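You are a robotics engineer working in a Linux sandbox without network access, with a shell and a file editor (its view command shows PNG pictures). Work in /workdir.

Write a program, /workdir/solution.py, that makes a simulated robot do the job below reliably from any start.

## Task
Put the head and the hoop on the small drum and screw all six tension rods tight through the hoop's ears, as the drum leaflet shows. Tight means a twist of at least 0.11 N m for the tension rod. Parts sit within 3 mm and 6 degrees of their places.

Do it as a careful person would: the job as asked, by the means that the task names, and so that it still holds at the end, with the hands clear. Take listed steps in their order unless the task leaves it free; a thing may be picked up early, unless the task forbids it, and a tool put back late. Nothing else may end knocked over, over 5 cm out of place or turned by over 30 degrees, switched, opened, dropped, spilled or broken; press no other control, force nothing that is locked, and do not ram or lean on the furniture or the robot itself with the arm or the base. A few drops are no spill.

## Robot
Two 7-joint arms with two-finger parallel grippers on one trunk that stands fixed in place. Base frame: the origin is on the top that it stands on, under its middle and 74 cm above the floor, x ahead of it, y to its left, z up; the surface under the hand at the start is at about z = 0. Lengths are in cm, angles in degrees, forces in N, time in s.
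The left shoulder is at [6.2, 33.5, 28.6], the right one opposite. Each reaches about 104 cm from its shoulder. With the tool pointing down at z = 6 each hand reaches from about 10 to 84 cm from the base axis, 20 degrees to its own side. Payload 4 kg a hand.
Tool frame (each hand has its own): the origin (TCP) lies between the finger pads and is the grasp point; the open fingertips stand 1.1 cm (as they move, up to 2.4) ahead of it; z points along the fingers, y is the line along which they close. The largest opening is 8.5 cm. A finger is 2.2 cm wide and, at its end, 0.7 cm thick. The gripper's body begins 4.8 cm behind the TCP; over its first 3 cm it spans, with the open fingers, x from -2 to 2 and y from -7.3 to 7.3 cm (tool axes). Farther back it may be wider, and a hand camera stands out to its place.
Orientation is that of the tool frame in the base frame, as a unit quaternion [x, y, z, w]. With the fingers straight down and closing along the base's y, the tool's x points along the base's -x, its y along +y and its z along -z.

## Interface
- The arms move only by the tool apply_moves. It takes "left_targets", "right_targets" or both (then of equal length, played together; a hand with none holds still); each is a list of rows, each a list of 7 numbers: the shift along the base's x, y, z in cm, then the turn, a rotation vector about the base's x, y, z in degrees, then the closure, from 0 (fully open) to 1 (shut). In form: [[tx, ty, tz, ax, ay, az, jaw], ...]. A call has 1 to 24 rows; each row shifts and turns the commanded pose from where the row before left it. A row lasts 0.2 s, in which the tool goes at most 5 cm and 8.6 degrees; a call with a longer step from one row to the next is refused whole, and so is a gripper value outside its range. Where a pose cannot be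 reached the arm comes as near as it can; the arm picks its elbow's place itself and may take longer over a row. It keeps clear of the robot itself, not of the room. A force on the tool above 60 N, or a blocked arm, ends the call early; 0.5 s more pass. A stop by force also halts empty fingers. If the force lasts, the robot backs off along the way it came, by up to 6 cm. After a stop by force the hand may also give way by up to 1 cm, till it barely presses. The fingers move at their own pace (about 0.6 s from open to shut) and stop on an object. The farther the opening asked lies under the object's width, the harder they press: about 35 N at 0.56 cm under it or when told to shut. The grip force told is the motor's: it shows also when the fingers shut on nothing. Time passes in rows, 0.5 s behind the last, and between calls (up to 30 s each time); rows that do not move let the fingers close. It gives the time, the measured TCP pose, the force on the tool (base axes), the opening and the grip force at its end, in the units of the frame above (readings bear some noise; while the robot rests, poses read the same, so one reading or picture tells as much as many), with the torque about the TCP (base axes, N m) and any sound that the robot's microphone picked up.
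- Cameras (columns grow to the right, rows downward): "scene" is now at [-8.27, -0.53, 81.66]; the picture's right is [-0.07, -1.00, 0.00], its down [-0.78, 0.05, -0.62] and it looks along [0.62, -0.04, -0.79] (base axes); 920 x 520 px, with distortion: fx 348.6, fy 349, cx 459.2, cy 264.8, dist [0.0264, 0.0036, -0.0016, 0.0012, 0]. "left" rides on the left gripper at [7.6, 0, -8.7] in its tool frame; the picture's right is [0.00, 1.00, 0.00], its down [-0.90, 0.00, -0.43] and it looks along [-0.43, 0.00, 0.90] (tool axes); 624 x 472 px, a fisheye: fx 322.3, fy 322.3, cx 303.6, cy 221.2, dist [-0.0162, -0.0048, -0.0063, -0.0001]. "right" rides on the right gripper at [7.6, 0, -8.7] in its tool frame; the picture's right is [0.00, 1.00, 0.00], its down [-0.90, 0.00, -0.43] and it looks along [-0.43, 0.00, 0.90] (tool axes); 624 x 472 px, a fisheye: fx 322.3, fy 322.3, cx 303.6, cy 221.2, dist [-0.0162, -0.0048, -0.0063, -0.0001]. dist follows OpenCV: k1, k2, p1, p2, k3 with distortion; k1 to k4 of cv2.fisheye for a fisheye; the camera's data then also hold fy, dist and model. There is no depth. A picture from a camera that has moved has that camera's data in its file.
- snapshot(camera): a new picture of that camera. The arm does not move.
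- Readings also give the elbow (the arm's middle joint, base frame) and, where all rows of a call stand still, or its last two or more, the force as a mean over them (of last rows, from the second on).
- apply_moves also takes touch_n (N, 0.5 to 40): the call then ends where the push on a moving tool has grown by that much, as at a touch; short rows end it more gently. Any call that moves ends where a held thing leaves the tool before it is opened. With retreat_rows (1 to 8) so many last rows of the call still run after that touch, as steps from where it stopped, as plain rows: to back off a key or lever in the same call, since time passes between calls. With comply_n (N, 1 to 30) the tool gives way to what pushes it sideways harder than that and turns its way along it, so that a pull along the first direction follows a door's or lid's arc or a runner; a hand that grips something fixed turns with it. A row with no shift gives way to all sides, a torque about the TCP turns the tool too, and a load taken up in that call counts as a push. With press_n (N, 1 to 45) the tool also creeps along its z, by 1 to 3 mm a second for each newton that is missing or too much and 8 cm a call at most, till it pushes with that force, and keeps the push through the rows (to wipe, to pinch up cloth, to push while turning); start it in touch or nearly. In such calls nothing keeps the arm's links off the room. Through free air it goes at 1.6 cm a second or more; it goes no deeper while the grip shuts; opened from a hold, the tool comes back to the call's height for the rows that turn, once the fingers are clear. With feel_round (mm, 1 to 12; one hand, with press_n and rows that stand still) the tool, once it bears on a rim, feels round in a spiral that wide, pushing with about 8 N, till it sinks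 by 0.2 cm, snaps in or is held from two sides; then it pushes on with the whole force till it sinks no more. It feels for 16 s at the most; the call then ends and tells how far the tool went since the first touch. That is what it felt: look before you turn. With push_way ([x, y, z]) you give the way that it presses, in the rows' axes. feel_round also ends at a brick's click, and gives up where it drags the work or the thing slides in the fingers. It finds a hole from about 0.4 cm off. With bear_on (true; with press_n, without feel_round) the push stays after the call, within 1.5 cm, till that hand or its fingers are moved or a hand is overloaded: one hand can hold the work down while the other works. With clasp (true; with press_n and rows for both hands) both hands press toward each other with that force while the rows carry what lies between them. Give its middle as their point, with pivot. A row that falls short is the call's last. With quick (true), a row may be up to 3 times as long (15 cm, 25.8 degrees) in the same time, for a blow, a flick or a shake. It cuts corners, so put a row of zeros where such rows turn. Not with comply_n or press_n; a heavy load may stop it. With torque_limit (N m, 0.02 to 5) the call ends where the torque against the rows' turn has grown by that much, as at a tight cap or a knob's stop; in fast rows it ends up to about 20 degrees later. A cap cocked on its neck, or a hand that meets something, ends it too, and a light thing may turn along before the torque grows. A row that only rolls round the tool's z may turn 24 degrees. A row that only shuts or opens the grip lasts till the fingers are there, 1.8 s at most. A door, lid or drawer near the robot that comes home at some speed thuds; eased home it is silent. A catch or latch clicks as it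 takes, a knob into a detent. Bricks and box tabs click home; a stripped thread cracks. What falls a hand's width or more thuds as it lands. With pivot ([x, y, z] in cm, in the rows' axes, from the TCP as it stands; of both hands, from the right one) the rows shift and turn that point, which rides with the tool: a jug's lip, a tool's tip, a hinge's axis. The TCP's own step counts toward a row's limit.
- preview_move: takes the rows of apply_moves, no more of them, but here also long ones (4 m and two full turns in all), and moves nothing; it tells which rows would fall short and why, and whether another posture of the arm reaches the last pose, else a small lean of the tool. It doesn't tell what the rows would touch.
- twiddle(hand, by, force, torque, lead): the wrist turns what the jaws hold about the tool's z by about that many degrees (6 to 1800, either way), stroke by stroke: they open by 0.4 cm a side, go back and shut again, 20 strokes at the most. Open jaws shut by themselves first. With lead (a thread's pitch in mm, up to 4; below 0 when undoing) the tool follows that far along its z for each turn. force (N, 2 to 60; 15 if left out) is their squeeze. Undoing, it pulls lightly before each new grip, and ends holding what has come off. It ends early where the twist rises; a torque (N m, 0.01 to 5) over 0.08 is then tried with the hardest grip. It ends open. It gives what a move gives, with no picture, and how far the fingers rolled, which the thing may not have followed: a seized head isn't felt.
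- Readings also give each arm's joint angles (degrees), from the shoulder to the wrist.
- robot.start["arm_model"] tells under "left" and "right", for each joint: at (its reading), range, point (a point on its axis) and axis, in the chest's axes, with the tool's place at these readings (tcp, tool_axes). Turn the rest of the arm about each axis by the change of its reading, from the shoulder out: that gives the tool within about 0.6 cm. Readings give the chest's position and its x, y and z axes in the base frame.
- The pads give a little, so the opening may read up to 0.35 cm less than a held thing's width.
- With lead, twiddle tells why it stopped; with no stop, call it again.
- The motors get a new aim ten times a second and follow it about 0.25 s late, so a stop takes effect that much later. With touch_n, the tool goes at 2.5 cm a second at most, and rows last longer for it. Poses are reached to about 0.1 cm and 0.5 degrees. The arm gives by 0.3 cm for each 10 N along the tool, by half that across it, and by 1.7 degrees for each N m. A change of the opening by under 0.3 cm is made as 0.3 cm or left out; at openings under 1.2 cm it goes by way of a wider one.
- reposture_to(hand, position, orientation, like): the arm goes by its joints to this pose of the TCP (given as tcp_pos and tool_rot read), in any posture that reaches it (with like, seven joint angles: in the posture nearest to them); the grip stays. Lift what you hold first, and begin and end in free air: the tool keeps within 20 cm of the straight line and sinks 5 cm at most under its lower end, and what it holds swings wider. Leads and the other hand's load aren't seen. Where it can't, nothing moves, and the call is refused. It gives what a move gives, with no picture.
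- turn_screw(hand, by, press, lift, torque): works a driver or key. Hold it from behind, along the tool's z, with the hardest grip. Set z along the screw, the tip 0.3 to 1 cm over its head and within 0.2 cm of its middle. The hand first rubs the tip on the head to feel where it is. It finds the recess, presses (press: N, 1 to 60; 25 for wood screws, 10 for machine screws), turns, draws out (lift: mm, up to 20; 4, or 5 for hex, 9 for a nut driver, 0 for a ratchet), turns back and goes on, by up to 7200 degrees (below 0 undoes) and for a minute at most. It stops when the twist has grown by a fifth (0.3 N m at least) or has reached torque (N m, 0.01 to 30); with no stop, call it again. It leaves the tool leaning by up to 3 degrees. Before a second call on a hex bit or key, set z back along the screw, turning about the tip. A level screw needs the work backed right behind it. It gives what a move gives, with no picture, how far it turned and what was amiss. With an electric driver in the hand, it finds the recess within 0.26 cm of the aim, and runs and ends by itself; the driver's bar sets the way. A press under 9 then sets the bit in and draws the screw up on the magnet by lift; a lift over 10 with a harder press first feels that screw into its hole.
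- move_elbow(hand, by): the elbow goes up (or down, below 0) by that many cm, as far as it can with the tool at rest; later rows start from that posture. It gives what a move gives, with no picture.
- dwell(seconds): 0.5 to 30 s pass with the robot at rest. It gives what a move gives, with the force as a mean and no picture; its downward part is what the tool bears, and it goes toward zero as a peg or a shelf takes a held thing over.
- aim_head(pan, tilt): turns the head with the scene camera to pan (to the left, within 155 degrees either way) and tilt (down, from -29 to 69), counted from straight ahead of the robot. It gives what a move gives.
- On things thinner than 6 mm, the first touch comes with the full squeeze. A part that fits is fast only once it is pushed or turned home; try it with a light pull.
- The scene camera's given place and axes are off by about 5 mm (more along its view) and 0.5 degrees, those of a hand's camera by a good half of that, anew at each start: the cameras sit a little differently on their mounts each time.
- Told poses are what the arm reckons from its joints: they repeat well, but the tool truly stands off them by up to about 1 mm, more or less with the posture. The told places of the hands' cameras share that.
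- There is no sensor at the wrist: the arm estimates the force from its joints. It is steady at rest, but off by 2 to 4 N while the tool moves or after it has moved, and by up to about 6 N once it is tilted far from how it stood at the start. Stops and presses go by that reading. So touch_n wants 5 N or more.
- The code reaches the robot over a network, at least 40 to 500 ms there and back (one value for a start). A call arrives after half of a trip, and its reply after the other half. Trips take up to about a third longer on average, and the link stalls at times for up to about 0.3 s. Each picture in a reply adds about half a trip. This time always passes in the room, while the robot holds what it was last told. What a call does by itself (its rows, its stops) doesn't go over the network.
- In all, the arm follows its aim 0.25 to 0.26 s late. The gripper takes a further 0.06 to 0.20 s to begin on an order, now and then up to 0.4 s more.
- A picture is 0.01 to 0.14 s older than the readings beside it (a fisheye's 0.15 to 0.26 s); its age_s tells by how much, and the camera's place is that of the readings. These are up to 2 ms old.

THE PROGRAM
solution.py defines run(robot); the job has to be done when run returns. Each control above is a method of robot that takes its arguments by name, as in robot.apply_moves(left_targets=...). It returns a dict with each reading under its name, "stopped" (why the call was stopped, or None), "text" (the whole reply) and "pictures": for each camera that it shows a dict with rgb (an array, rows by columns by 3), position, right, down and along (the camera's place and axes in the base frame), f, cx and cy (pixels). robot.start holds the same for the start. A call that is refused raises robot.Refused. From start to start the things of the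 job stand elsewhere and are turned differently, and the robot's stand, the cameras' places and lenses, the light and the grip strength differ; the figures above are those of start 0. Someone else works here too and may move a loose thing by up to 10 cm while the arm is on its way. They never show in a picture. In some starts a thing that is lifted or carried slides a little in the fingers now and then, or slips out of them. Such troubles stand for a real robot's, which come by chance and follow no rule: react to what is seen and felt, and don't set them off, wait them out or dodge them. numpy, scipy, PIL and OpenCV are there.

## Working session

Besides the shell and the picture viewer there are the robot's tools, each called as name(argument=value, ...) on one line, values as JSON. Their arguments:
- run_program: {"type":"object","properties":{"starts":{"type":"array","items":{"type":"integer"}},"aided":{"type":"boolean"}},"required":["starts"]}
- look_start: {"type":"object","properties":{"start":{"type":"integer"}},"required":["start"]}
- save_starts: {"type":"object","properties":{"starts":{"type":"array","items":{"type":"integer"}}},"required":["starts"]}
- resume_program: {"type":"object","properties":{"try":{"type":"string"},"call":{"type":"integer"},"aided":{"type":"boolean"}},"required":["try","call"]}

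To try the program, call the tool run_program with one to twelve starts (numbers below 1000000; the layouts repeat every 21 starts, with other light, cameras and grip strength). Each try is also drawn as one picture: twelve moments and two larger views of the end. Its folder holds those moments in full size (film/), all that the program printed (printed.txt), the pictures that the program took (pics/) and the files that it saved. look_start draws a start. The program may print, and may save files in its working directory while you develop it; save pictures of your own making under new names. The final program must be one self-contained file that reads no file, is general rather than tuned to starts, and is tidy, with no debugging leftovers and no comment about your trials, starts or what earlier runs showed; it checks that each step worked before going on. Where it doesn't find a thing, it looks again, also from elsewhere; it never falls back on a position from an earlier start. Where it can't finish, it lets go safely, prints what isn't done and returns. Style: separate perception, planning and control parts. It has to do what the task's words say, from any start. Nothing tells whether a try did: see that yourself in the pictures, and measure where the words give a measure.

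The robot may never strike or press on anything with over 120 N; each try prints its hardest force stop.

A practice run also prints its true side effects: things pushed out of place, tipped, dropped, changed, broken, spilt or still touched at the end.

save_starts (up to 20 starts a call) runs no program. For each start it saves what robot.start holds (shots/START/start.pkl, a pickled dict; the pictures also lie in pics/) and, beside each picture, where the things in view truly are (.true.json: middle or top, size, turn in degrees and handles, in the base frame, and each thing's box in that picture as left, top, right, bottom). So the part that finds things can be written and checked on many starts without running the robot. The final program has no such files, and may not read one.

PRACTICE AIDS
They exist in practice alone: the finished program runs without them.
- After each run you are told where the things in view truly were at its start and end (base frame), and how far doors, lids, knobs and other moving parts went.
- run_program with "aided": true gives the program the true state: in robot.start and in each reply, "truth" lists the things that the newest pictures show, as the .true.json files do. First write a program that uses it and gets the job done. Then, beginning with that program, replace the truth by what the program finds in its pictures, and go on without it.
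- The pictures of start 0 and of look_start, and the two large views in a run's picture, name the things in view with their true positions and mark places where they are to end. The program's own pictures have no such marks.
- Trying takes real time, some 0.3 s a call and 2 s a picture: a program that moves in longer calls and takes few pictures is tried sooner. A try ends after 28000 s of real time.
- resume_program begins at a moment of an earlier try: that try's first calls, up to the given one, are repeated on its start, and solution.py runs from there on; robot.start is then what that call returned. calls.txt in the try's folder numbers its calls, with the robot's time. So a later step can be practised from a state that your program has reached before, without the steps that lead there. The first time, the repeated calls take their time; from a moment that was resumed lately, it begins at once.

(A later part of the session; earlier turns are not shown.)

View /workdir/dev/leaf.png

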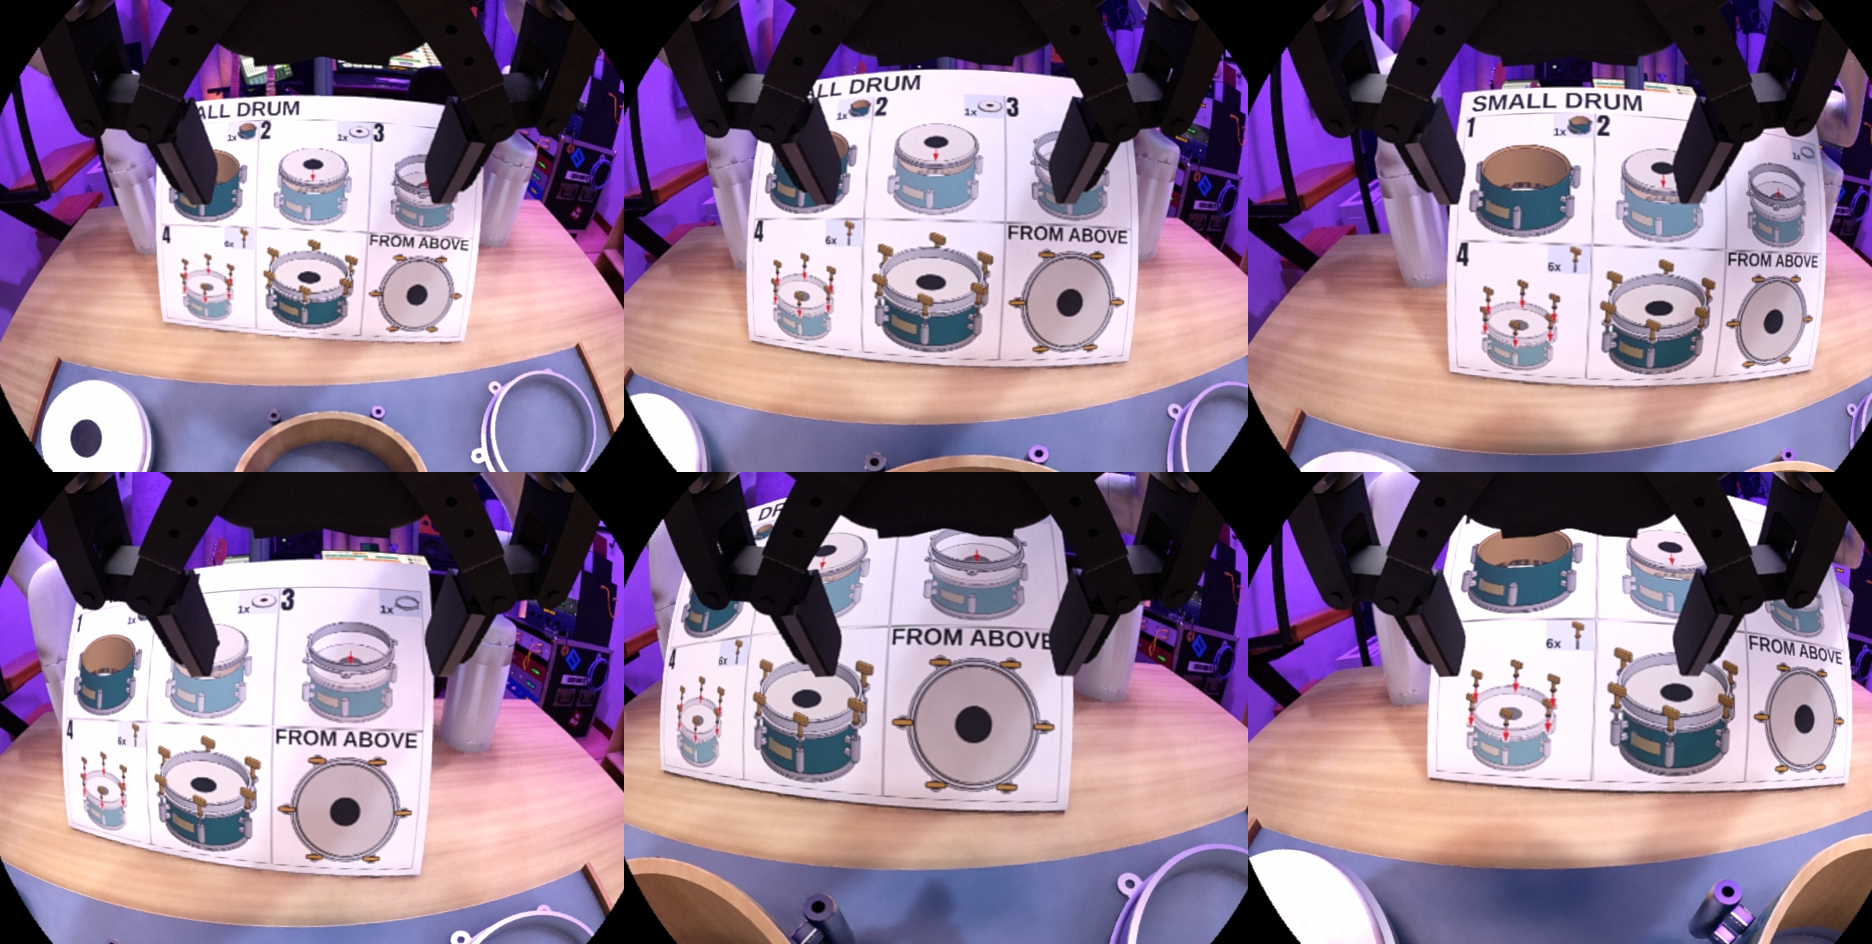

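run_program(starts=[62,63,67,68,69,70,71,72,73,74,75,76])

```text
start 62: the program ran to its end; ended at 3477 s after 1672 calls; force stops 0; side effects: none; picture: runs/036_start62/film.png
truly, at the start (base frame, cm): drum head middle [42.0, -32.0, 4.5], turned 90.0 degrees; drum hoop middle [42.0, 19.0, 2.1], turned 90.0 degrees; tension rod middle [58.8, -21.5, 4.7], turned -180.0 degrees; tension rod middle [58.8, -28.0, 4.7], turned -180.0 degrees; tension rod middle [58.8, -34.5, 4.7], turned -180.0 degrees; tension rod middle [58.8, 8.5, 4.7], turned -180.0 degrees; tension rod middle [58.8, 15.0, 4.7], turned -180.0 degrees; tension rod middle [58.8, 21.5, 4.7], turned -180.0 degrees; small drum shell middle [45.0, -6.5, 5.3], turned 90.0 degrees; small drum tray middle [47.0, -6.5, 2.5], turned 90.0 degrees; drum leaflet middle [17.1, -2.2, 13.3], turned 92.0 degrees
truly, at the end (base frame, cm): drum head middle [45.1, -6.6, 9.0], turned 88.0 degrees; drum hoop middle [45.1, -6.6, 10.1], turned 89.0 degrees; tension rod middle [44.9, -15.9, 9.6], turned 89.0 degrees; tension rod middle [53.1, -11.4, 9.6], turned 89.0 degrees; tension rod middle [37.0, -11.1, 9.6], turned 88.0 degrees; tension rod middle [45.3, 2.7, 9.6], turned -91.0 degrees; tension rod middle [53.3, -2.1, 9.6], turned -91.0 degrees; tension rod middle [37.2, -1.8, 9.6], turned -91.0 degrees; small drum shell middle [45.1, -6.6, 5.3], turned 89.0 degrees; small drum tray middle [47.1, -6.5, 2.5], turned 90.0 degrees; drum leaflet middle [17.1, -2.2, 13.3], turned 92.0 degrees; reel deck zero button middle [54.2, -72.5, 15.4], slid to -0.0 (shut 0.0, open 0.2)
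truly, parts that move: reel deck zero button slides from 0 (shut) to 2 (open) mm: -0 at the start, -0 to -0 on the way, -0 at the end; reel deck stop button slides from 0 (shut) to 2 (open) mm: -0 at the start, -0 to -0 on the way, -0 at the end; reel deck play button slides from 0 (shut) to 2 (open) mm: -0 at the start, -0 to -0 on the way, -0 at the end; reel deck wind button slides from 0 (shut) to 2 (open) mm: -0 at the start, -0 to -0 on the way, -0 at the end; reel deck rewind button slides from 0 (shut) to 2 (open) mm: -0 at the start, -0 to -0 on the way, -0 at the end
Trouble while screwing in rod 2: the fingers have missed the wing
Trouble while screwing in rod 2: the fingers have missed the wing
Trouble while screwing in rod 2: the fingers have missed the wing
Trouble while screwing in rod 2: the fingers have missed the wing
Trouble while screwing in rod 2: the fingers have missed the wing
Trouble while screwing in rod 2: the fingers have missed the wing
Trouble while screwing in rod 3: the fingers have missed the wing
Trouble while screwing in rod 3: the fingers have missed the wing
Trouble while screwing in rod 3: the fingers have missed the wing
Trouble while screwing in rod 3: the fingers have missed the wing
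Trouble while screwing in rod 3: the fingers have missed the wing
Trouble while screwing in rod 3: the fingers have missed the wing
Trouble while screwing in rod 3: the fingers have missed the wing
Trouble while screwing in rod 3: the fingers have missed the wing
Trouble while screwing in rod 4: the fingers have missed the wing
Trouble while screwing in rod 4: the fingers have missed the wing
Trouble while screwing in rod 4: the fingers have missed the wing
Trouble while screwing in rod 4: the fingers have missed the wing
Trouble while screwing in rod 4: the fingers have missed the wing
Trouble while screwing in rod 4: the fingers have missed the wing
Rod 4 is tight: it has borne 0.31 N m.
Trouble while screwing in rod 5: the fingers have missed the wing
Trouble while screwing in rod 5: the fingers have missed the wing
Trouble while screwing in rod 5: the fingers have missed the wing
Trouble while screwing in rod 5: the fingers have missed the wing
Trouble while screwing in rod 5: the fingers have missed the wing
Trouble while screwing in rod 5: the fingers have missed the wing
Trouble while screwing in rod 5: the fingers have missed the wing
Trouble while screwing in rod 5: the fingers have missed the wing
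Trouble while screwing in rod 6: the fingers have missed the wing
Trouble while screwing in rod 6: the fingers have missed the wing
Trouble while screwing in rod 6: the fingers have missed the wing
Trouble while screwing in rod 6: the fingers have missed the wing
Trouble while screwing in rod 6: the fingers have missed the wing
Trouble while screwing in rod 6: the fingers have missed the wing
Trouble while screwing in rod 6: the fingers have missed the wing
Trouble while screwing in rod 6: the fingers have missed the wing
Not done: screwing in rod 2; screwing in rod 3; screwing in rod 5; screwing in rod 6

start 63: the program ran to its end; ended at 1199 s after 608 calls; force stops 0; side effects: none; picture: runs/036_start63/film.png
truly, at the start (base frame, cm): drum head middle [47.0, -27.0, 4.5], turned 90.0 degrees; drum hoop middle [47.0, 24.0, 2.1], turned 90.0 degrees; tension rod middle [63.8, -16.5, 4.7], turned -180.0 degrees; tension rod middle [63.8, -23.0, 4.7], turned -180.0 degrees; tension rod middle [63.8, -29.5, 4.7], turned -180.0 degrees; tension rod middle [63.8, 13.5, 4.7], turned -180.0 degrees; tension rod middle [63.8, 20.0, 4.7], turned -180.0 degrees; tension rod middle [63.8, 26.5, 4.7], turned -180.0 degrees; small drum shell middle [50.0, -1.5, 5.3], turned 90.0 degrees; small drum tray middle [52.0, -1.5, 2.5], turned 90.0 degrees; drum leaflet middle [19.0, -2.2, 13.3], turned 84.0 degrees
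truly, at the end (base frame, cm): drum head middle [50.1, -1.3, 9.0], turned 87.0 degrees; drum hoop middle [50.1, -1.4, 10.1], turned 87.0 degrees; tension rod middle [49.6, -10.6, 9.6], turned 87.0 degrees; tension rod middle [57.9, -6.5, 9.6], turned 87.0 degrees; tension rod middle [41.8, -5.5, 9.6], turned 87.0 degrees; tension rod middle [50.7, 7.9, 9.6], turned -93.0 degrees; tension rod middle [58.4, 2.8, 9.6], turned -93.0 degrees; tension rod middle [42.4, 3.8, 9.6], turned -93.0 degrees; small drum shell middle [50.1, -1.4, 5.3], turned 87.0 degrees; small drum tray middle [52.0, -1.5, 2.5], turned 90.0 degrees; reel deck zero button middle [59.2, -67.5, 15.4], slid to -0.0 (shut 0.0, open 0.2)
truly, parts that move: reel deck zero button slides from 0 (shut) to 2 (open) mm: -0 at the start, -0 to -0 on the way, -0 at the end; reel deck stop button slides from 0 (shut) to 2 (open) mm: -0 at the start, -0 to -0 on the way, -0 at the end; reel deck play button slides from 0 (shut) to 2 (open) mm: -0 at the start, -0 to -0 on the way, -0 at the end; reel deck wind button slides from 0 (shut) to 2 (open) mm: -0 at the start, -0 to -0 on the way, -0 at the end; reel deck rewind button slides from 0 (shut) to 2 (open) mm: -0 at the start, -0 to -0 on the way, -0 at the end
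Rod 1 is tight: it has borne 0.42 N m.
Rod 2 is tight: it has borne 0.56 N m.
Rod 3 is tight: it has borne 0.47 N m.
Rod 4 is tight: it has borne 0.39 N m.
Rod 5 is tight: it has borne 0.42 N m.
Rod 6 is tight: it has borne 0.46 N m.
The drum is assembled.

start 67: the program ran to its end; ended at 1201 s after 624 calls; force stops 0; side effects: none; picture: runs/036_start67/film.png
truly, at the start (base frame, cm): drum head middle [42.0, -32.0, 4.5], turned 90.0 degrees; drum hoop middle [42.0, 19.0, 2.1], turned 90.0 degrees; tension rod middle [58.8, -21.5, 4.7], turned -180.0 degrees; tension rod middle [58.8, -28.0, 4.7], turned -180.0 degrees; tension rod middle [58.8, -34.5, 4.7], turned -180.0 degrees; tension rod middle [58.8, 8.5, 4.7], turned -180.0 degrees; tension rod middle [58.8, 15.0, 4.7], turned -180.0 degrees; tension rod middle [58.8, 21.5, 4.7], turned -180.0 degrees; small drum shell middle [45.0, -6.5, 5.3], turned 90.0 degrees; small drum tray middle [47.0, -6.5, 2.5], turned 90.0 degrees; drum leaflet middle [18.4, -3.1, 13.3], turned 92.0 degrees
truly, at the end (base frame, cm): drum head middle [45.0, -6.7, 9.0], turned 83.0 degrees; drum hoop middle [44.9, -6.7, 10.1], turned 83.0 degrees; tension rod middle [43.9, -16.0, 9.6], turned 83.0 degrees; tension rod middle [52.4, -12.3, 9.6], turned 83.0 degrees; tension rod middle [36.4, -10.4, 9.6], turned 83.0 degrees; tension rod middle [46.1, 2.5, 9.6], turned -97.0 degrees; tension rod middle [53.6, -3.1, 9.6], turned -97.0 degrees; tension rod middle [37.6, -1.1, 9.6], turned -97.0 degrees; small drum shell middle [45.0, -6.7, 5.3], turned 83.0 degrees; small drum tray middle [47.0, -6.5, 2.5], turned 90.0 degrees; drum leaflet middle [18.4, -3.1, 13.3], turned 92.0 degrees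; reel deck zero button middle [54.2, -72.5, 15.4], slid to -0.0 (shut 0.0, open 0.2)
truly, parts that move: reel deck zero button slides from 0 (shut) to 2 (open) mm: -0 at the start, -0 to -0 on the way, -0 at the end; reel deck stop button slides from 0 (shut) to 2 (open) mm: -0 at the start, -0 to -0 on the way, -0 at the end; reel deck play button slides from 0 (shut) to 2 (open) mm: -0 at the start, -0 to -0 on the way, -0 at the end; reel deck wind button slides from 0 (shut) to 2 (open) mm: -0 at the start, -0 to -0 on the way, -0 at the end; reel deck rewind button slides from 0 (shut) to 2 (open) mm: -0 at the start, -0 to -0 on the way, -0 at the end
Rod 1 is tight: it has borne 0.48 N m.
Rod 2 is tight: it has borne 0.46 N m.
Rod 3 is tight: it has borne 0.47 N m.
Rod 4 is tight: it has borne 0.40 N m.
Rod 5 is tight: it has borne 0.46 N m.
Rod 6 is tight: it has borne 0.51 N m.
The drum is assembled.

start 68: the program ran to its end; ended at 1168 s after 613 calls; force stops 0; side effects: none; picture: runs/036_start68/film.png
truly, at the start (base frame, cm): drum head middle [47.0, -17.0, 4.5], turned 90.0 degrees; drum hoop middle [47.0, 34.0, 2.1], turned 90.0 degrees; tension rod middle [63.8, -6.5, 4.7], turned -180.0 degrees; tension rod middle [63.8, -13.0, 4.7], turned -180.0 degrees; tension rod middle [63.8, -19.5, 4.7], turned -180.0 degrees; tension rod middle [63.8, 23.5, 4.7], turned -180.0 degrees; tension rod middle [63.8, 30.0, 4.7], turned -180.0 degrees; tension rod middle [63.8, 36.5, 4.7], turned -180.0 degrees; drum leaflet middle [19.9, 0.9, 13.3], turned 100.0 degrees; small drum shell middle [50.0, 8.5, 5.3], turned 90.0 degrees; small drum tray middle [52.0, 8.5, 2.5], turned 90.0 degrees
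truly, at the end (base frame, cm): drum head middle [50.1, 8.4, 9.0], turned 83.0 degrees; drum hoop middle [50.1, 8.3, 10.1], turned 83.0 degrees; tension rod middle [49.1, -0.9, 9.6], turned 84.0 degrees; tension rod middle [57.6, 2.9, 9.6], turned 84.0 degrees; tension rod middle [41.6, 4.7, 9.6], turned 84.0 degrees; tension rod middle [51.2, 17.6, 9.6], turned -96.0 degrees; tension rod middle [58.7, 12.1, 9.6], turned -97.0 degrees; tension rod middle [42.7, 13.9, 9.6], turned -97.0 degrees; small drum shell middle [50.1, 8.4, 5.3], turned 84.0 degrees; small drum tray middle [52.0, 8.5, 2.5], turned 90.0 degrees; drum leaflet middle [19.9, 0.9, 13.3], turned 100.0 degrees; reel deck zero button middle [59.2, -57.5, 15.4], slid to -0.0 (shut 0.0, open 0.2)
truly, parts that move: reel deck zero button slides from 0 (shut) to 2 (open) mm: -0 at the start, -0 to -0 on the way, -0 at the end; reel deck stop button slides from 0 (shut) to 2 (open) mm: -0 at the start, -0 to -0 on the way, -0 at the end; reel deck play button slides from 0 (shut) to 2 (open) mm: -0 at the start, -0 to -0 on the way, -0 at the end; reel deck wind button slides from 0 (shut) to 2 (open) mm: -0 at the start, -0 to -0 on the way, -0 at the end; reel deck rewind button slides from 0 (shut) to 2 (open) mm: -0 at the start, -0 to -0 on the way, -0 at the end
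Rod 1 is tight: it has borne 0.48 N m.
Rod 2 is tight: it has borne 0.42 N m.
Rod 3 is tight: it has borne 0.49 N m.
Rod 4 is tight: it has borne 0.47 N m.
Rod 5 is tight: it has borne 0.47 N m.
Rod 6 is tight: it has borne 0.35 N m.
The drum is assembled.

start 69: the program ran to its end; ended at 1313 s after 611 calls; force stops 0; side effects: none; picture: runs/036_start69/film.png
truly, at the start (base frame, cm): drum head middle [47.0, -37.0, 4.5], turned 90.0 degrees; drum hoop middle [47.0, 14.0, 2.1], turned 90.0 degrees; tension rod middle [63.8, -26.5, 4.7], turned -180.0 degrees; tension rod middle [63.8, -33.0, 4.7], turned -180.0 degrees; tension rod middle [63.8, -39.5, 4.7], turned -180.0 degrees; tension rod middle [63.8, 3.5, 4.7], turned -180.0 degrees; tension rod middle [63.8, 10.0, 4.7], turned -180.0 degrees; tension rod middle [63.8, 16.5, 4.7], turned -180.0 degrees; small drum shell middle [50.0, -11.5, 5.3], turned 90.0 degrees; small drum tray middle [52.0, -11.5, 2.5], turned 90.0 degrees; drum leaflet middle [19.4, -3.2, 13.3], turned 98.0 degrees
truly, at the end (base frame, cm): drum head middle [50.1, -11.4, 9.0], turned 87.0 degrees; drum hoop middle [50.0, -11.4, 10.1], turned 88.0 degrees; tension rod middle [49.7, -20.7, 9.6], turned 88.0 degrees; tension rod middle [57.9, -16.4, 9.6], turned 88.0 degrees; tension rod middle [41.8, -15.7, 9.6], turned 87.0 degrees; tension rod middle [50.5, -2.1, 9.6], turned -93.0 degrees; tension rod middle [58.3, -7.1, 9.6], turned -93.0 degrees; tension rod middle [42.2, -6.4, 9.6], turned -92.0 degrees; small drum shell middle [50.1, -11.4, 5.3], turned 88.0 degrees; small drum tray middle [52.0, -11.5, 2.5], turned 90.0 degrees; drum leaflet middle [19.4, -3.2, 13.3], turned 98.0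 degrees; reel deck zero button middle [59.2, -77.5, 15.4], slid to -0.0 (shut 0.0, open 0.2)
truly, parts that move: reel deck zero button slides from 0 (shut) to 2 (open) mm: -0 at the start, -0 to -0 on the way, -0 at the end; reel deck stop button slides from 0 (shut) to 2 (open) mm: -0 at the start, -0 to -0 on the way, -0 at the end
Rod 1 is tight: it has borne 0.71 N m.
Rod 2 is tight: it has borne 0.49 N m.
Rod 3 is tight: it has borne 0.40 N m.
Rod 4 is tight: it has borne 0.42 N m.
Rod 5 is tight: it has borne 0.33 N m.
Rod 6 is tight: it has borne 0.41 N m.
The drum is assembled.

start 70: the program ran to its end; ended at 1193 s after 610 calls; force stops 0; side effects: none; picture: runs/036_start70/film.png
truly, at the start (base frame, cm): drum head middle [42.0, -32.0, 4.5], turned 90.0 degrees; drum hoop middle [42.0, 19.0, 2.1], turned 90.0 degrees; tension rod middle [58.8, -21.5, 4.7], turned -180.0 degrees; tension rod middle [58.8, -28.0, 4.7], turned -180.0 degrees; tension rod middle [58.8, -34.5, 4.7], turned -180.0 degrees; tension rod middle [58.8, 8.5, 4.7], turned -180.0 degrees; tension rod middle [58.8, 15.0, 4.7], turned -180.0 degrees; tension rod middle [58.8, 21.5, 4.7], turned -180.0 degrees; small drum shell middle [45.0, -6.5, 5.3], turned 90.0 degrees; small drum tray middle [47.0, -6.5, 2.5], turned 90.0 degrees; drum leaflet middle [16.4, -1.6, 13.3], turned 92.0 degrees; reel deck zero button middle [54.2, -72.5, 15.4], slid to -0.0 (shut 0.0, open 0.2); reel deck stop button middle [58.4, -72.5, 15.4], slid to -0.0 (shut 0.0, open 0.2)
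truly, at the end (base frame, cm): drum head middle [45.0, -6.5, 9.0], turned 83.0 degrees; drum hoop middle [44.9, -6.6, 10.1], turned 82.0 degrees; tension rod middle [43.7, -15.7, 9.6], turned 82.0 degrees; tension rod middle [52.3, -12.3, 9.6], turned 82.0 degrees; tension rod middle [36.3, -10.0, 9.6], turned 82.0 degrees; tension rod middle [46.2, 2.7, 9.6], turned -98.0 degrees; tension rod middle [53.6, -3.0, 9.6], turned -98.0 degrees; tension rod middle [37.6, -0.8, 9.6], turned -97.0 degrees; small drum shell middle [45.0, -6.5, 5.3], turned 82.0 degrees; small drum tray middle [47.0, -6.5, 2.5], turned 90.0 degrees; drum leaflet middle [16.4, -1.6, 13.3], turned 92.0 degrees; reel deck zero button middle [54.2, -72.5, 15.4], slid to -0.0 (shut 0.0, open 0.2)
truly, parts that move: reel deck zero button slides from 0 (shut) to 2 (open) mm: -0 at the start, -0 to -0 on the way, -0 at the end; reel deck stop button slides from 0 (shut) to 2 (open) mm: -0 at the start, -0 to -0 on the way, -0 at the end; reel deck play button slides from 0 (shut) to 2 (open) mm: -0 at the start, -0 to -0 on the way, -0 at the end; reel deck wind button slides from 0 (shut) to 2 (open) mm: -0 at the start, -0 to -0 on the way, -0 at the end; reel deck rewind button slides from 0 (shut) to 2 (open) mm: -0 at the start, -0 to -0 on the way, -0 at the end
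Rod 1 is tight: it has borne 0.46 N m.
Rod 2 is tight: it has borne 0.67 N m.
Rod 3 is tight: it has borne 0.60 N m.
Rod 4 is tight: it has borne 0.64 N m.
Rod 5 is tight: it has borne 0.59 N m.
Rod 6 is tight: it has borne 0.60 N m.
The drum is assembled.

start 71: the program ran to its end; ended at 1300 s after 604 calls; force stops 0; side effects: none; picture: runs/036_start71/film.png
truly, at the start (base frame, cm): drum head middle [47.0, -27.0, 4.5], turned 90.0 degrees; drum hoop middle [47.0, 24.0, 2.1], turned 90.0 degrees; tension rod middle [63.8, -16.5, 4.7], turned -180.0 degrees; tension rod middle [63.8, -23.0, 4.7], turned -180.0 degrees; tension rod middle [63.8, -29.5, 4.7], turned -180.0 degrees; tension rod middle [63.8, 13.5, 4.7], turned -180.0 degrees; tension rod middle [63.8, 20.0, 4.7], turned -180.0 degrees; tension rod middle [63.8, 26.5, 4.7], turned -180.0 degrees; small drum shell middle [50.0, -1.5, 5.3], turned 90.0 degrees; small drum tray middle [52.0, -1.5, 2.5], turned 90.0 degrees; drum leaflet middle [21.3, -6.7, 13.3], turned 85.0 degrees
truly, at the end (base frame, cm): drum head middle [50.0, -1.3, 9.0], turned 86.0 degrees; drum hoop middle [50.0, -1.4, 10.1], turned 86.0 degrees; tension rod middle [49.3, -10.6, 9.6], turned 86.0 degrees; tension rod middle [57.7, -6.6, 9.6], turned 86.0 degrees; tension rod middle [41.6, -5.4, 9.6], turned 86.0 degrees; tension rod middle [50.7, 7.9, 9.6], turned -94.0 degrees; tension rod middle [58.4, 2.7, 9.6], turned -94.0 degrees; tension rod middle [42.3, 3.9, 9.6], turned -94.0 degrees; small drum shell middle [50.0, -1.4, 5.3], turned 86.0 degrees; small drum tray middle [52.0, -1.5, 2.5], turned 90.0 degrees; drum leaflet middle [21.3, -6.7, 13.3], turned 85.0 degrees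; reel deck zero button middle [59.2, -67.5, 15.4], slid to -0.0 (shut 0.0, open 0.2)
truly, parts that move: reel deck zero button slides from 0 (shut) to 2 (open) mm: -0 at the start, -0 to -0 on the way, -0 at the end; reel deck stop button slides from 0 (shut) to 2 (open) mm: -0 at the start, -0 to -0 on the way, -0 at the end; reel deck play button slides from 0 (shut) to 2 (open) mm: -0 at the start, -0 to -0 on the way, -0 at the end; reel deck wind button slides from 0 (shut) to 2 (open) mm: -0 at the start, -0 to -0 on the way, -0 at the end; reel deck rewind button slides from 0 (shut) to 2 (open) mm: -0 at the start, -0 to -0 on the way, -0 at the end
Rod 1 is tight: it has borne 0.64 N m.
Rod 2 is tight: it has borne 0.44 N m.
Rod 3 is tight: it has borne 0.42 N m.
Rod 4 is tight: it has borne 0.51 N m.
Rod 5 is tight: it has borne 0.53 N m.
Rod 6 is tight: it has borne 0.67 N m.
The drum is assembled.

start 72: the program ran to its end; ended at 1230 s after 614 calls; force stops 0; side effects: none; picture: runs/036_start72/film.png
truly, at the start (base frame, cm): drum head middle [47.0, -27.0, 4.5], turned 90.0 degrees; drum hoop middle [47.0, 24.0, 2.1], turned 90.0 degrees; tension rod middle [63.8, -16.5, 4.7], turned -180.0 degrees; tension rod middle [63.8, -23.0, 4.7], turned -180.0 degrees; tension rod middle [63.8, -29.5, 4.7], turned -180.0 degrees; tension rod middle [63.8, 13.5, 4.7], turned -180.0 degrees; tension rod middle [63.8, 20.0, 4.7], turned -180.0 degrees; tension rod middle [63.8, 26.5, 4.7], turned -180.0 degrees; drum leaflet middle [20.7, -2.3, 13.3], turned 94.0 degrees; small drum shell middle [50.0, -1.5, 5.3], turned 90.0 degrees; small drum tray middle [52.0, -1.5, 2.5], turned 90.0 degrees; reel deck zero button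 middle [59.2, -67.5, 15.4], slid to -0.0 (shut 0.0, open 0.2); reel deck stop button middle [63.4, -67.5, 15.4], slid to -0.0 (shut 0.0, open 0.2)
truly, at the end (base frame, cm): drum head middle [50.0, -1.5, 9.0], turned 86.0 degrees; drum hoop middle [49.9, -1.5, 10.1], turned 86.0 degrees; tension rod middle [49.3, -10.8, 9.6], turned 87.0 degrees; tension rod middle [57.7, -6.7, 9.6], turned 86.0 degrees; tension rod middle [41.6, -5.6, 9.6], turned 86.0 degrees; tension rod middle [50.6, 7.8, 9.6], turned -94.0 degrees; tension rod middle [58.3, 2.6, 9.6], turned -94.0 degrees; tension rod middle [42.2, 3.7, 9.6], turned -94.0 degrees; small drum shell middle [50.0, -1.5, 5.3], turned 86.0 degrees; small drum tray middle [52.0, -1.5, 2.5], turned 90.0 degrees; drum leaflet middle [20.7, -2.3, 13.3], turned 94.0 degrees; reel deck zero button middle [59.2, -67.5, 15.4], slid to -0.0 (shut 0.0, open 0.2)
truly, parts that move: reel deck zero button slides from 0 (shut) to 2 (open) mm: -0 at the start, -0 to -0 on the way, -0 at the end; reel deck stop button slides from 0 (shut) to 2 (open) mm: -0 at the start, -0 to -0 on the way, -0 at the end; reel deck play button slides from 0 (shut) to 2 (open) mm: -0 at the start, -0 to -0 on the way, -0 at the end; reel deck wind button slides from 0 (shut) to 2 (open) mm: -0 at the start, -0 to -0 on the way, -0 at the end; reel deck rewind button slides from 0 (shut) to 2 (open) mm: -0 at the start, -0 to -0 on the way, -0 at the end
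Rod 1 is tight: it has borne 0.81 N m.
Rod 2 is tight: it has borne 0.69 N m.
Rod 3 is tight: it has borne 0.52 N m.
Rod 4 is tight: it has borne 0.58 N m.
Rod 5 is tight: it has borne 0.37 N m.
Rod 6 is tight: it has borne 0.63 N m.
The drum is assembled.

start 73: the program ran to its end; ended at 1205 s after 600 calls; force stops 0; side effects: none; picture: runs/036_start73/film.png
truly, at the start (base frame, cm): drum head middle [42.0, -32.0, 4.5], turned 90.0 degrees; drum hoop middle [42.0, 19.0, 2.1], turned 90.0 degrees; tension rod middle [58.8, -21.5, 4.7], turned -180.0 degrees; tension rod middle [58.8, -28.0, 4.7], turned -180.0 degrees; tension rod middle [58.8, -34.5, 4.7], turned -180.0 degrees; tension rod middle [58.8, 8.5, 4.7], turned -180.0 degrees; tension rod middle [58.8, 15.0, 4.7], turned -180.0 degrees; tension rod middle [58.8, 21.5, 4.7], turned -180.0 degrees; small drum shell middle [45.0, -6.5, 5.3], turned 90.0 degrees; small drum tray middle [47.0, -6.5, 2.5], turned 90.0 degrees; drum leaflet middle [16.8, -1.1, 13.3], turned 91.0 degrees
truly, at the end (base frame, cm): drum head middle [45.3, -6.5, 9.0], turned 85.0 degrees; drum hoop middle [45.2, -6.5, 10.1], turned 84.0 degrees; tension rod middle [44.3, -15.7, 9.6], turned 84.0 degrees; tension rod middle [52.8, -12.0, 9.6], turned 84.0 degrees; tension rod middle [36.8, -10.2, 9.6], turned 83.0 degrees; tension rod middle [46.4, 2.7, 9.6], turned -97.0 degrees; tension rod middle [53.9, -2.8, 9.6], turned -97.0 degrees; tension rod middle [37.9, -1.0, 9.6], turned -96.0 degrees; small drum shell middle [45.3, -6.5, 5.3], turned 84.0 degrees; small drum tray middle [47.0, -6.5, 2.5], turned 90.0 degrees; drum leaflet middle [16.8, -1.1, 13.3], turned 91.0 degrees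; reel deck zero button middle [54.2, -72.5, 15.4], slid to -0.0 (shut 0.0, open 0.2)
truly, parts that move: reel deck zero button slides from 0 (shut) to 2 (open) mm: -0 at the start, -0 to -0 on the way, -0 at the end; reel deck stop button slides from 0 (shut) to 2 (open) mm: -0 at the start, -0 to -0 on the way, -0 at the end; reel deck play button slides from 0 (shut) to 2 (open) mm: -0 at the start, -0 to -0 on the way, -0 at the end; reel deck wind button slides from 0 (shut) to 2 (open) mm: -0 at the start, -0 to -0 on the way, -0 at the end; reel deck rewind button slides from 0 (shut) to 2 (open) mm: -0 at the start, -0 to -0 on the way, -0 at the end
Rod 1 is tight: it has borne 0.44 N m.
Rod 2 is tight: it has borne 0.46 N m.
Rod 3 is tight: it has borne 0.37 N m.
Rod 4 is tight: it has borne 0.44 N m.
Rod 5 is tight: it has borne 0.58 N m.
Rod 6 is tight: it has borne 0.65 N m.
The drum is assembled.

start 74: the program ran to its end; ended at 1317 s after 608 calls; force stops 0; side effects: none; picture: runs/036_start74/film.png
truly, at the start (base frame, cm): drum head middle [47.0, -27.0, 4.5], turned 90.0 degrees; drum hoop middle [47.0, 24.0, 2.1], turned 90.0 degrees; tension rod middle [63.8, -16.5, 4.7], turned -180.0 degrees; tension rod middle [63.8, -23.0, 4.7], turned -180.0 degrees; tension rod middle [63.8, -29.5, 4.7], turned -180.0 degrees; tension rod middle [63.8, 13.5, 4.7], turned -180.0 degrees; tension rod middle [63.8, 20.0, 4.7], turned -180.0 degrees; tension rod middle [63.8, 26.5, 4.7], turned -180.0 degrees; drum leaflet middle [21.1, -5.2, 13.3], turned 92.0 degrees; small drum shell middle [50.0, -1.5, 5.3], turned 90.0 degrees; small drum tray middle [52.0, -1.5, 2.5], turned 90.0 degrees; reel deck zero button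 middle [59.2, -67.5, 15.4], slid to -0.0 (shut 0.0, open 0.2); reel deck stop button middle [63.4, -67.5, 15.4], slid to -0.0 (shut 0.0, open 0.2)
truly, at the end (base frame, cm): drum head middle [50.1, -1.6, 9.0], turned 82.0 degrees; drum hoop middle [50.1, -1.6, 10.1], turned 82.0 degrees; tension rod middle [48.8, -10.8, 9.6], turned 82.0 degrees; tension rod middle [57.4, -7.3, 9.6], turned 82.0 degrees; tension rod middle [41.4, -5.1, 9.6], turned 82.0 degrees; tension rod middle [51.3, 7.6, 9.6], turned -98.0 degrees; tension rod middle [58.7, 1.9, 9.6], turned -98.0 degrees; tension rod middle [42.7, 4.1, 9.6], turned -97.0 degrees; small drum shell middle [50.1, -1.6, 5.3], turned 82.0 degrees; small drum tray middle [52.0, -1.5, 2.5], turned 90.0 degrees; drum leaflet middle [21.1, -5.2, 13.3], turned 92.0 degrees; reel deck zero button middle [59.2, -67.5, 15.4], slid to -0.0 (shut 0.0, open 0.2)
truly, parts that move: reel deck zero button slides from 0 (shut) to 2 (open) mm: -0 at the start, -0 to -0 on the way, -0 at the end; reel deck stop button slides from 0 (shut) to 2 (open) mm: -0 at the start, -0 to -0 on the way, -0 at the end; reel deck play button slides from 0 (shut) to 2 (open) mm: -0 at the start, -0 to -0 on the way, -0 at the end; reel deck wind button slides from 0 (shut) to 2 (open) mm: -0 at the start, -0 to -0 on the way, -0 at the end; reel deck rewind button slides from 0 (shut) to 2 (open) mm: -0 at the start, -0 to -0 on the way, -0 at the end
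Rod 1 is tight: it has borne 0.48 N m.
Rod 2 is tight: it has borne 0.42 N m.
Rod 3 is tight: it has borne 0.58 N m.
Rod 4 is tight: it has borne 0.42 N m.
Rod 5 is tight: it has borne 0.53 N m.
Rod 6 is tight: it has borne 0.51 N m.
The drum is assembled.

start 75: the program ran to its end; ended at 1342 s after 613 calls; force stops 0; side effects: none; picture: runs/036_start75/film.png
truly, at the start (base frame, cm): drum head middle [47.0, -27.0, 4.5], turned 90.0 degrees; drum hoop middle [47.0, 24.0, 2.1], turned 90.0 degrees; tension rod middle [63.8, -16.5, 4.7], turned -180.0 degrees; tension rod middle [63.8, -23.0, 4.7], turned -180.0 degrees; tension rod middle [63.8, -29.5, 4.7], turned -180.0 degrees; tension rod middle [63.8, 13.5, 4.7], turned -180.0 degrees; tension rod middle [63.8, 20.0, 4.7], turned -180.0 degrees; tension rod middle [63.8, 26.5, 4.7], turned -180.0 degrees; drum leaflet middle [24.0, -8.6, 13.3], turned 89.0 degrees; small drum shell middle [50.0, -1.5, 5.3], turned 90.0 degrees; small drum tray middle [52.0, -1.5, 2.5], turned 90.0 degrees; reel deck zero button middle [59.2, -67.5, 15.4], slid to -0.0 (shut 0.0, open 0.2)
truly, at the end (base frame, cm): drum head middle [49.7, -1.6, 9.0], turned 89.0 degrees; drum hoop middle [49.8, -1.5, 10.1], turned 89.0 degrees; tension rod middle [49.6, -10.8, 9.6], turned 89.0 degrees; tension rod middle [57.7, -6.3, 9.6], turned 89.0 degrees; tension rod middle [41.6, -6.0, 9.6], turned 89.0 degrees; tension rod middle [49.9, 7.8, 9.6], turned -91.0 degrees; tension rod middle [57.9, 3.0, 9.6], turned -91.0 degrees; tension rod middle [41.8, 3.3, 9.6], turned -91.0 degrees; small drum shell middle [49.7, -1.5, 5.3], turned 89.0 degrees; small drum tray middle [52.0, -1.4, 2.5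], turned 90.0 degrees; drum leaflet middle [24.0, -8.6, 13.3], turned 89.0 degrees; reel deck zero button middle [59.2, -67.5, 15.4], slid to -0.0 (shut 0.0, open 0.2)
truly, parts that move: reel deck zero button slides from 0 (shut) to 2 (open) mm: -0 at the start, -0 to -0 on the way, -0 at the end; reel deck stop button slides from 0 (shut) to 2 (open) mm: -0 at the start, -0 to -0 on the way, -0 at the end; reel deck play button slides from 0 (shut) to 2 (open) mm: -0 at the start, -0 to -0 on the way, -0 at the end; reel deck wind button slides from 0 (shut) to 2 (open) mm: -0 at the start, -0 to -0 on the way, -0 at the end; reel deck rewind button slides from 0 (shut) to 2 (open) mm: -0 at the start, -0 to -0 on the way, -0 at the end
Rod 1 is tight: it has borne 0.51 N m.
Rod 2 is tight: it has borne 0.47 N m.
Rod 3 is tight: it has borne 0.41 N m.
Rod 4 is tight: it has borne 0.44 N m.
Rod 5 is tight: it has borne 0.51 N m.
Rod 6 is tight: it has borne 0.46 N m.
The drum is assembled.

start 76: the program ran to its end; ended at 1266 s after 603 calls; force stops 0; side effects: none; picture: runs/036_start76/film.png
truly, at the start (base frame, cm): drum head middle [47.0, -27.0, 4.5], turned 90.0 degrees; drum hoop middle [47.0, 24.0, 2.1], turned 90.0 degrees; tension rod middle [63.8, -16.5, 4.7], turned -180.0 degrees; tension rod middle [63.8, -23.0, 4.7], turned -180.0 degrees; tension rod middle [63.8, -29.5, 4.7], turned -180.0 degrees; tension rod middle [63.8, 13.5, 4.7], turned -180.0 degrees; tension rod middle [63.8, 20.0, 4.7], turned -180.0 degrees; tension rod middle [63.8, 26.5, 4.7], turned -180.0 degrees; small drum shell middle [50.0, -1.5, 5.3], turned 90.0 degrees; small drum tray middle [52.0, -1.5, 2.5], turned 90.0 degrees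; drum leaflet middle [20.7, -3.2, 13.3], turned 85.0 degrees; reel deck zero button middle [59.2, -67.5, 15.4], slid to -0.0 (shut 0.0, open 0.2); reel deck stop button middle [63.4, -67.5, 15.4], slid to -0.0 (shut 0.0, open 0.2)
truly, at the end (base frame, cm): drum head middle [49.9, -1.4, 9.0], turned 87.0 degrees; drum hoop middle [49.9, -1.4, 10.1], turned 87.0 degrees; tension rod middle [49.5, -10.7, 9.6], turned 87.0 degrees; tension rod middle [57.8, -6.4, 9.6], turned 88.0 degrees; tension rod middle [41.7, -5.6, 9.6], turned 87.0 degrees; tension rod middle [50.4, 7.9, 9.6], turned -93.0 degrees; tension rod middle [58.2, 2.9, 9.6], turned -93.0 degrees; tension rod middle [42.1, 3.7, 9.6], turned -92.0 degrees; small drum shell middle [49.9, -1.4, 5.3], turned 87.0 degrees; small drum tray middle [52.0, -1.5, 2.5], turned 90.0 degrees; drum leaflet middle [20.7, -3.2, 13.3], turned 85.0 degrees; reel deck zero button middle [59.2, -67.5, 15.4], slid to -0.0 (shut 0.0, open 0.2)
truly, parts that move: reel deck zero button slides from 0 (shut) to 2 (open) mm: -0 at the start, -0 to -0 on the way, -0 at the end; reel deck stop button slides from 0 (shut) to 2 (open) mm: -0 at the start, -0 to -0 on the way, -0 at the end; reel deck play button slides from 0 (shut) to 2 (open) mm: -0 at the start, -0 to -0 on the way, -0 at the end; reel deck wind button slides from 0 (shut) to 2 (open) mm: -0 at the start, -0 to -0 on the way, -0 at the end; reel deck rewind button slides from 0 (shut) to 2 (open) mm: -0 at the start, -0 to -0 on the way, -0 at the end
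Rod 1 is tight: it has borne 0.50 N m.
Rod 2 is tight: it has borne 0.45 N m.
Rod 3 is tight: it has borne 0.50 N m.
Rod 4 is tight: it has borne 0.42 N m.
Rod 5 is tight: it has borne 0.41 N m.
Rod 6 is tight: it has borne 0.52 N m.
The drum is assembled.
```

```bash
cd /workdir; ls runs/036_start62; head -c 1500 runs/036_start62/printed.txt; sed -n 100,150p runs/036_start62/calls.txt | cut -c1-260; cat dev/wrap.py
```

```text
calls.txt
film
film.png
pics
printed.txt
solution.py
Trouble while screwing in rod 1: the fingers have missed the wing
Trouble while screwing in rod 1: the fingers have missed the wing
Trouble while screwing in rod 1: the fingers have missed the wing
Rod 1 is tight: it has borne 0.33 N m.
Trouble while screwing in rod 2: the fingers have missed the wing
Trouble while screwing in rod 2: the fingers have missed the wing
Trouble while screwing in rod 2: the fingers have missed the wing
Trouble while screwing in rod 2: the fingers have missed the wing
Trouble while screwing in rod 2: the fingers have missed the wing
Trouble while screwing in rod 2: the fingers have missed the wing
Trouble while screwing in rod 2: the fingers have missed the wing
Trouble while screwing in rod 2: the fingers have missed the wing
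Trouble while screwing in rod 3: the fingers have missed the wing
Trouble while screwing in rod 3: the fingers have missed the wing
Trouble while screwing in rod 3: the fingers have missed the wing
Trouble while screwing in rod 3: the fingers have missed the wing
Trouble while screwing in rod 3: the fingers have missed the wing
Trouble while screwing in rod 3: the fingers have missed the wing
Trouble while screwing in rod 3: the fingers have missed the wing
Trouble while screwing in rod 3: the fingers have missed the wing
Trouble while screwing in rod 4: the fingers have missed the wing
Trouble while screwing in rod 4: the fingers have missed the wing
Trouble while screwing in rod 4: the fingers have missed the wing
Trouble w100 176.3 s apply_moves
101 177.8 s apply_moves
102 181.5 s apply_moves
103 182.6 s dwell
104 182.8 s snapshot
105 184.7 s apply_moves
106 186.4 s apply_moves
107 187.5 s dwell
108 187.7 s snapshot
109 189.8 s apply_moves
110 192.2 s apply_moves
111 196.2 s apply_moves
112 197.5 s apply_moves
113 198.4 s apply_moves
114 202.1 s apply_moves
115 203.5 s apply_moves
116 207.4 s apply_moves
117 208.7 s apply_moves
118 209.7 s apply_moves
119 213.3 s apply_moves
120 214.7 s apply_moves
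121 218.3 s apply_moves
122 219.6 s apply_moves
123 220.5 s apply_moves
124 224.1 s apply_moves
125 225.5 s apply_moves
126 229.2 s apply_moves
127 230.2 s apply_moves
128 231.1 s apply_moves
129 234.8 s apply_moves
130 236.2 s apply_moves
131 239.9 s apply_moves
132 241.1 s apply_moves
133 242.0 s apply_moves
134 245.7 s apply_moves
135 247.1 s apply_moves
136 250.7 s apply_moves
137 252.0 s apply_moves
138 252.9 s apply_moves
139 256.6 s apply_moves
140 257.9 s apply_moves
141 261.7 s apply_moves
142 262.9 s apply_moves
143 263.9 s apply_moves
144 267.6 s apply_moves
145 268.9 s apply_moves
146 272.6 s apply_moves
147 273.7 s apply_moves
148 274.6 s apply_moves
149 278.2 s apply_moves
150 279.2 s apply_moves


# ================================================================ development only
import pickle as _pk, sys as _sys, time as _time, json as _json
_LOG = open('log.txt', 'a', buffering=1)
np.set_printoptions(precision=2, suppress=True, linewidth=250)
def log(*a): print(*a, file=_LOG)
_state = dict(n=0, truth=[], t=0)
def _where():
    f, names = _sys._getframe(2), []
    while f:
        n = f.f_code.co_name
        if 'self' in f.f_locals and isinstance(f.f_locals['self'], (Step, Bench)): names.append(n if n != 'run' else type(f.f_locals['self']).__name__)
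        f = f.f_back
    return '.'.join(names[::-1])
class _Robot:
    def __init__(s, robot): s._r = robot; s.start = robot.start; s.Refused = robot.Refused; s.known = set(robot.start) | {'truth', 'pictures'}
    def __getattr__(s, name):
        def call(**k):
            try: r = getattr(s._r, name)(**k)
            except s.Refused as e: log('REFUSED', name, _where(), e); raise
            if 'time_s' in r: _state['t'] = r['time_s']
            if name == 'snapshot': _state['truth'] = r.get('truth') or []; _state['pic'] = r['pictures'][k['camera']]
            elif name != 'dwell':
                hs = [h for h in SIDES if h + '_targets' in k or k.get('hand') == h]
                o = {a: b for a, b in k.items() if not a.endswith('_targets') and a not in ('position', 'orientation', 'like', 'hand')}
                for h in hs:
                    y, l, ro = (Rotation.from_quat(r[h + '_tool_rot']) * DOWN.inv()).as_euler('ZYX', degrees=True)
                    log('%7.1f' % r['time_s'], _where(), h, len(k.get(h + '_targets', ())), o or '', 'P', r[h + '_tcp_pos'], 'A %.1f %.1f %.1f' % (y, l, ro), 'F', r[h + '_force'], 'T', r[h + '_ft_torque'], 'w', r[h + '_gripper_width'], 'G', r[h + '_gripper_force'], 'J7', r[h + '_joint angles'][6], 'E', np.round(r[h + '_elbow']).tolist())
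                if r['stopped']: log('    STOP', r['stopped'])
                extra = [l for l in r['text'].split('\n') if l.strip() and l.split(':')[0] not in s.known and 'stopped' not in l and 'allow a turn' not in l and 'mean force' not in l]
                if extra: log('    TEXT', str(extra)[:400])
            return r
        return call
_look = Hands.look
def _look2(self, side, **k):
    v = _look(self, side, **k); _state['n'] += 1; v.truth = _state['truth']; v.number = _state['n']; tag = _where()
    _pk.dump(dict(picture=_state['pic'], side=side, tcp=v.tcp, mount=v.mount.copy(), opening=self.width(side), truth=v.truth, tag=tag), open('%03d_%s_%s.pkl' % (v.number, tag, side), 'wb'))
    log('%7.1f' % _state['t'], 'LOOK', v.number, tag, side, v.tcp)
    return v
Hands.look = _look2
_NAMES = {id(SHELL): 'shell', id(HEAD): 'head', id(HOOP): 'hoop', id(ROD): 'rod', id(STRAY_ROD): 'rod', id(FINGERS): 'fingers'}
def _err(view, p):
    n = _NAMES[id(p.shape)]; ts = [t for t in getattr(view, 'truth', []) if n in t['name']]
    if not ts: return ''
    c = p.to_base(np.array([0, 0, dict(shell=-4.25, head=-0.7, hoop=-1.05, rod=3.25)[n]]))
    t = min(ts, key=lambda t: np.linalg.norm(c - t['centre']))
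    return 'ERR %s yaw %.1f tilt %s' % (c - t['centre'], 0 if n == 'head' else wrap(p.yaw - t['yaw'], 180 if n == 'rod' else 60), t.get('tilt'))
def _logfit(view, p, what):
    if p is None: log('    FIT', what, None); return
    log('    FIT', what, getattr(view, 'number', 0), _NAMES[id(p.shape)], p.pose, ' '.join('%s %d/%d' % (k, v[1], v[0]) for k, v in sorted(p.match.items())), _err(view, p))
_depth = [0]
def _spy(name):
    f = globals()[name]
    def g(view, *a, **k):
        _depth[0] += 1; t = _time.process_time()
        try: r = f(view, *a, **k)
        finally: _depth[0] -= 1
        if not _depth[0]:
            for p in (r if isinstance(r, list) else [r]): _logfit(view, p, name + ' %.1fs' % (_time.process_time() - t))
        return r
    globals()[name] = g
for _n in ('follow', 'find_ring', 'find_drum', 'upright_rod', 'find_racked_rods', 'find_held_rod', 'find_held_hoop', 'find_fingers'): _spy(_n)
_fs = find_stray_rod
def find_stray_rod(views, target, known):
    r = _fs(views, target, known); log('    TARGET', target, r and ('lean %.0f' % r.lean, 'heading %.0f' % bearing(r.axes()[:, 2]))); _logfit(views[1], r, 'stray'); return r
_fo = find_offered_rod
def find_offered_rod(views, g, p):
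    r = _fo(views, g, p); log('    SAY OFFER moved', r.to_base(6 * UP) - g.to_base(6 * UP), r.pose[3:], 'found %.2f' % r.found()); _logfit(views[1], r, 'offered'); return r
_lb = loose_brass
def loose_brass(views, drum):
    r = _lb(views, drum); log('    LOOSE', np.round(r, 1).tolist()); return r
_cal = calibrate
def calibrate(s, f):
    r = _cal(s, f); log('    CAL', r[0].pose, 'misfit %.2f' % r[1], len(f), {v.side: v.mount for v, _ in s}, _err(s[0][0], r[0])); return r
_print = print
def print(*a, **k):
    if 'file' not in k: _print('%7.1f' % _state['t'], 'SAY', *a, file=_LOG)
    _print(*a, **k)
_run = run
def run(robot):
    _run(_Robot(robot))

_move = Hands.move
def _move2(self, *legs, **k):
    r = _move(self, *legs, **k)
    for h in legs[-1]: log('    OFF', h, self.place(h) - self.aim[h].place)
    return r
Hands.move = _move2
```

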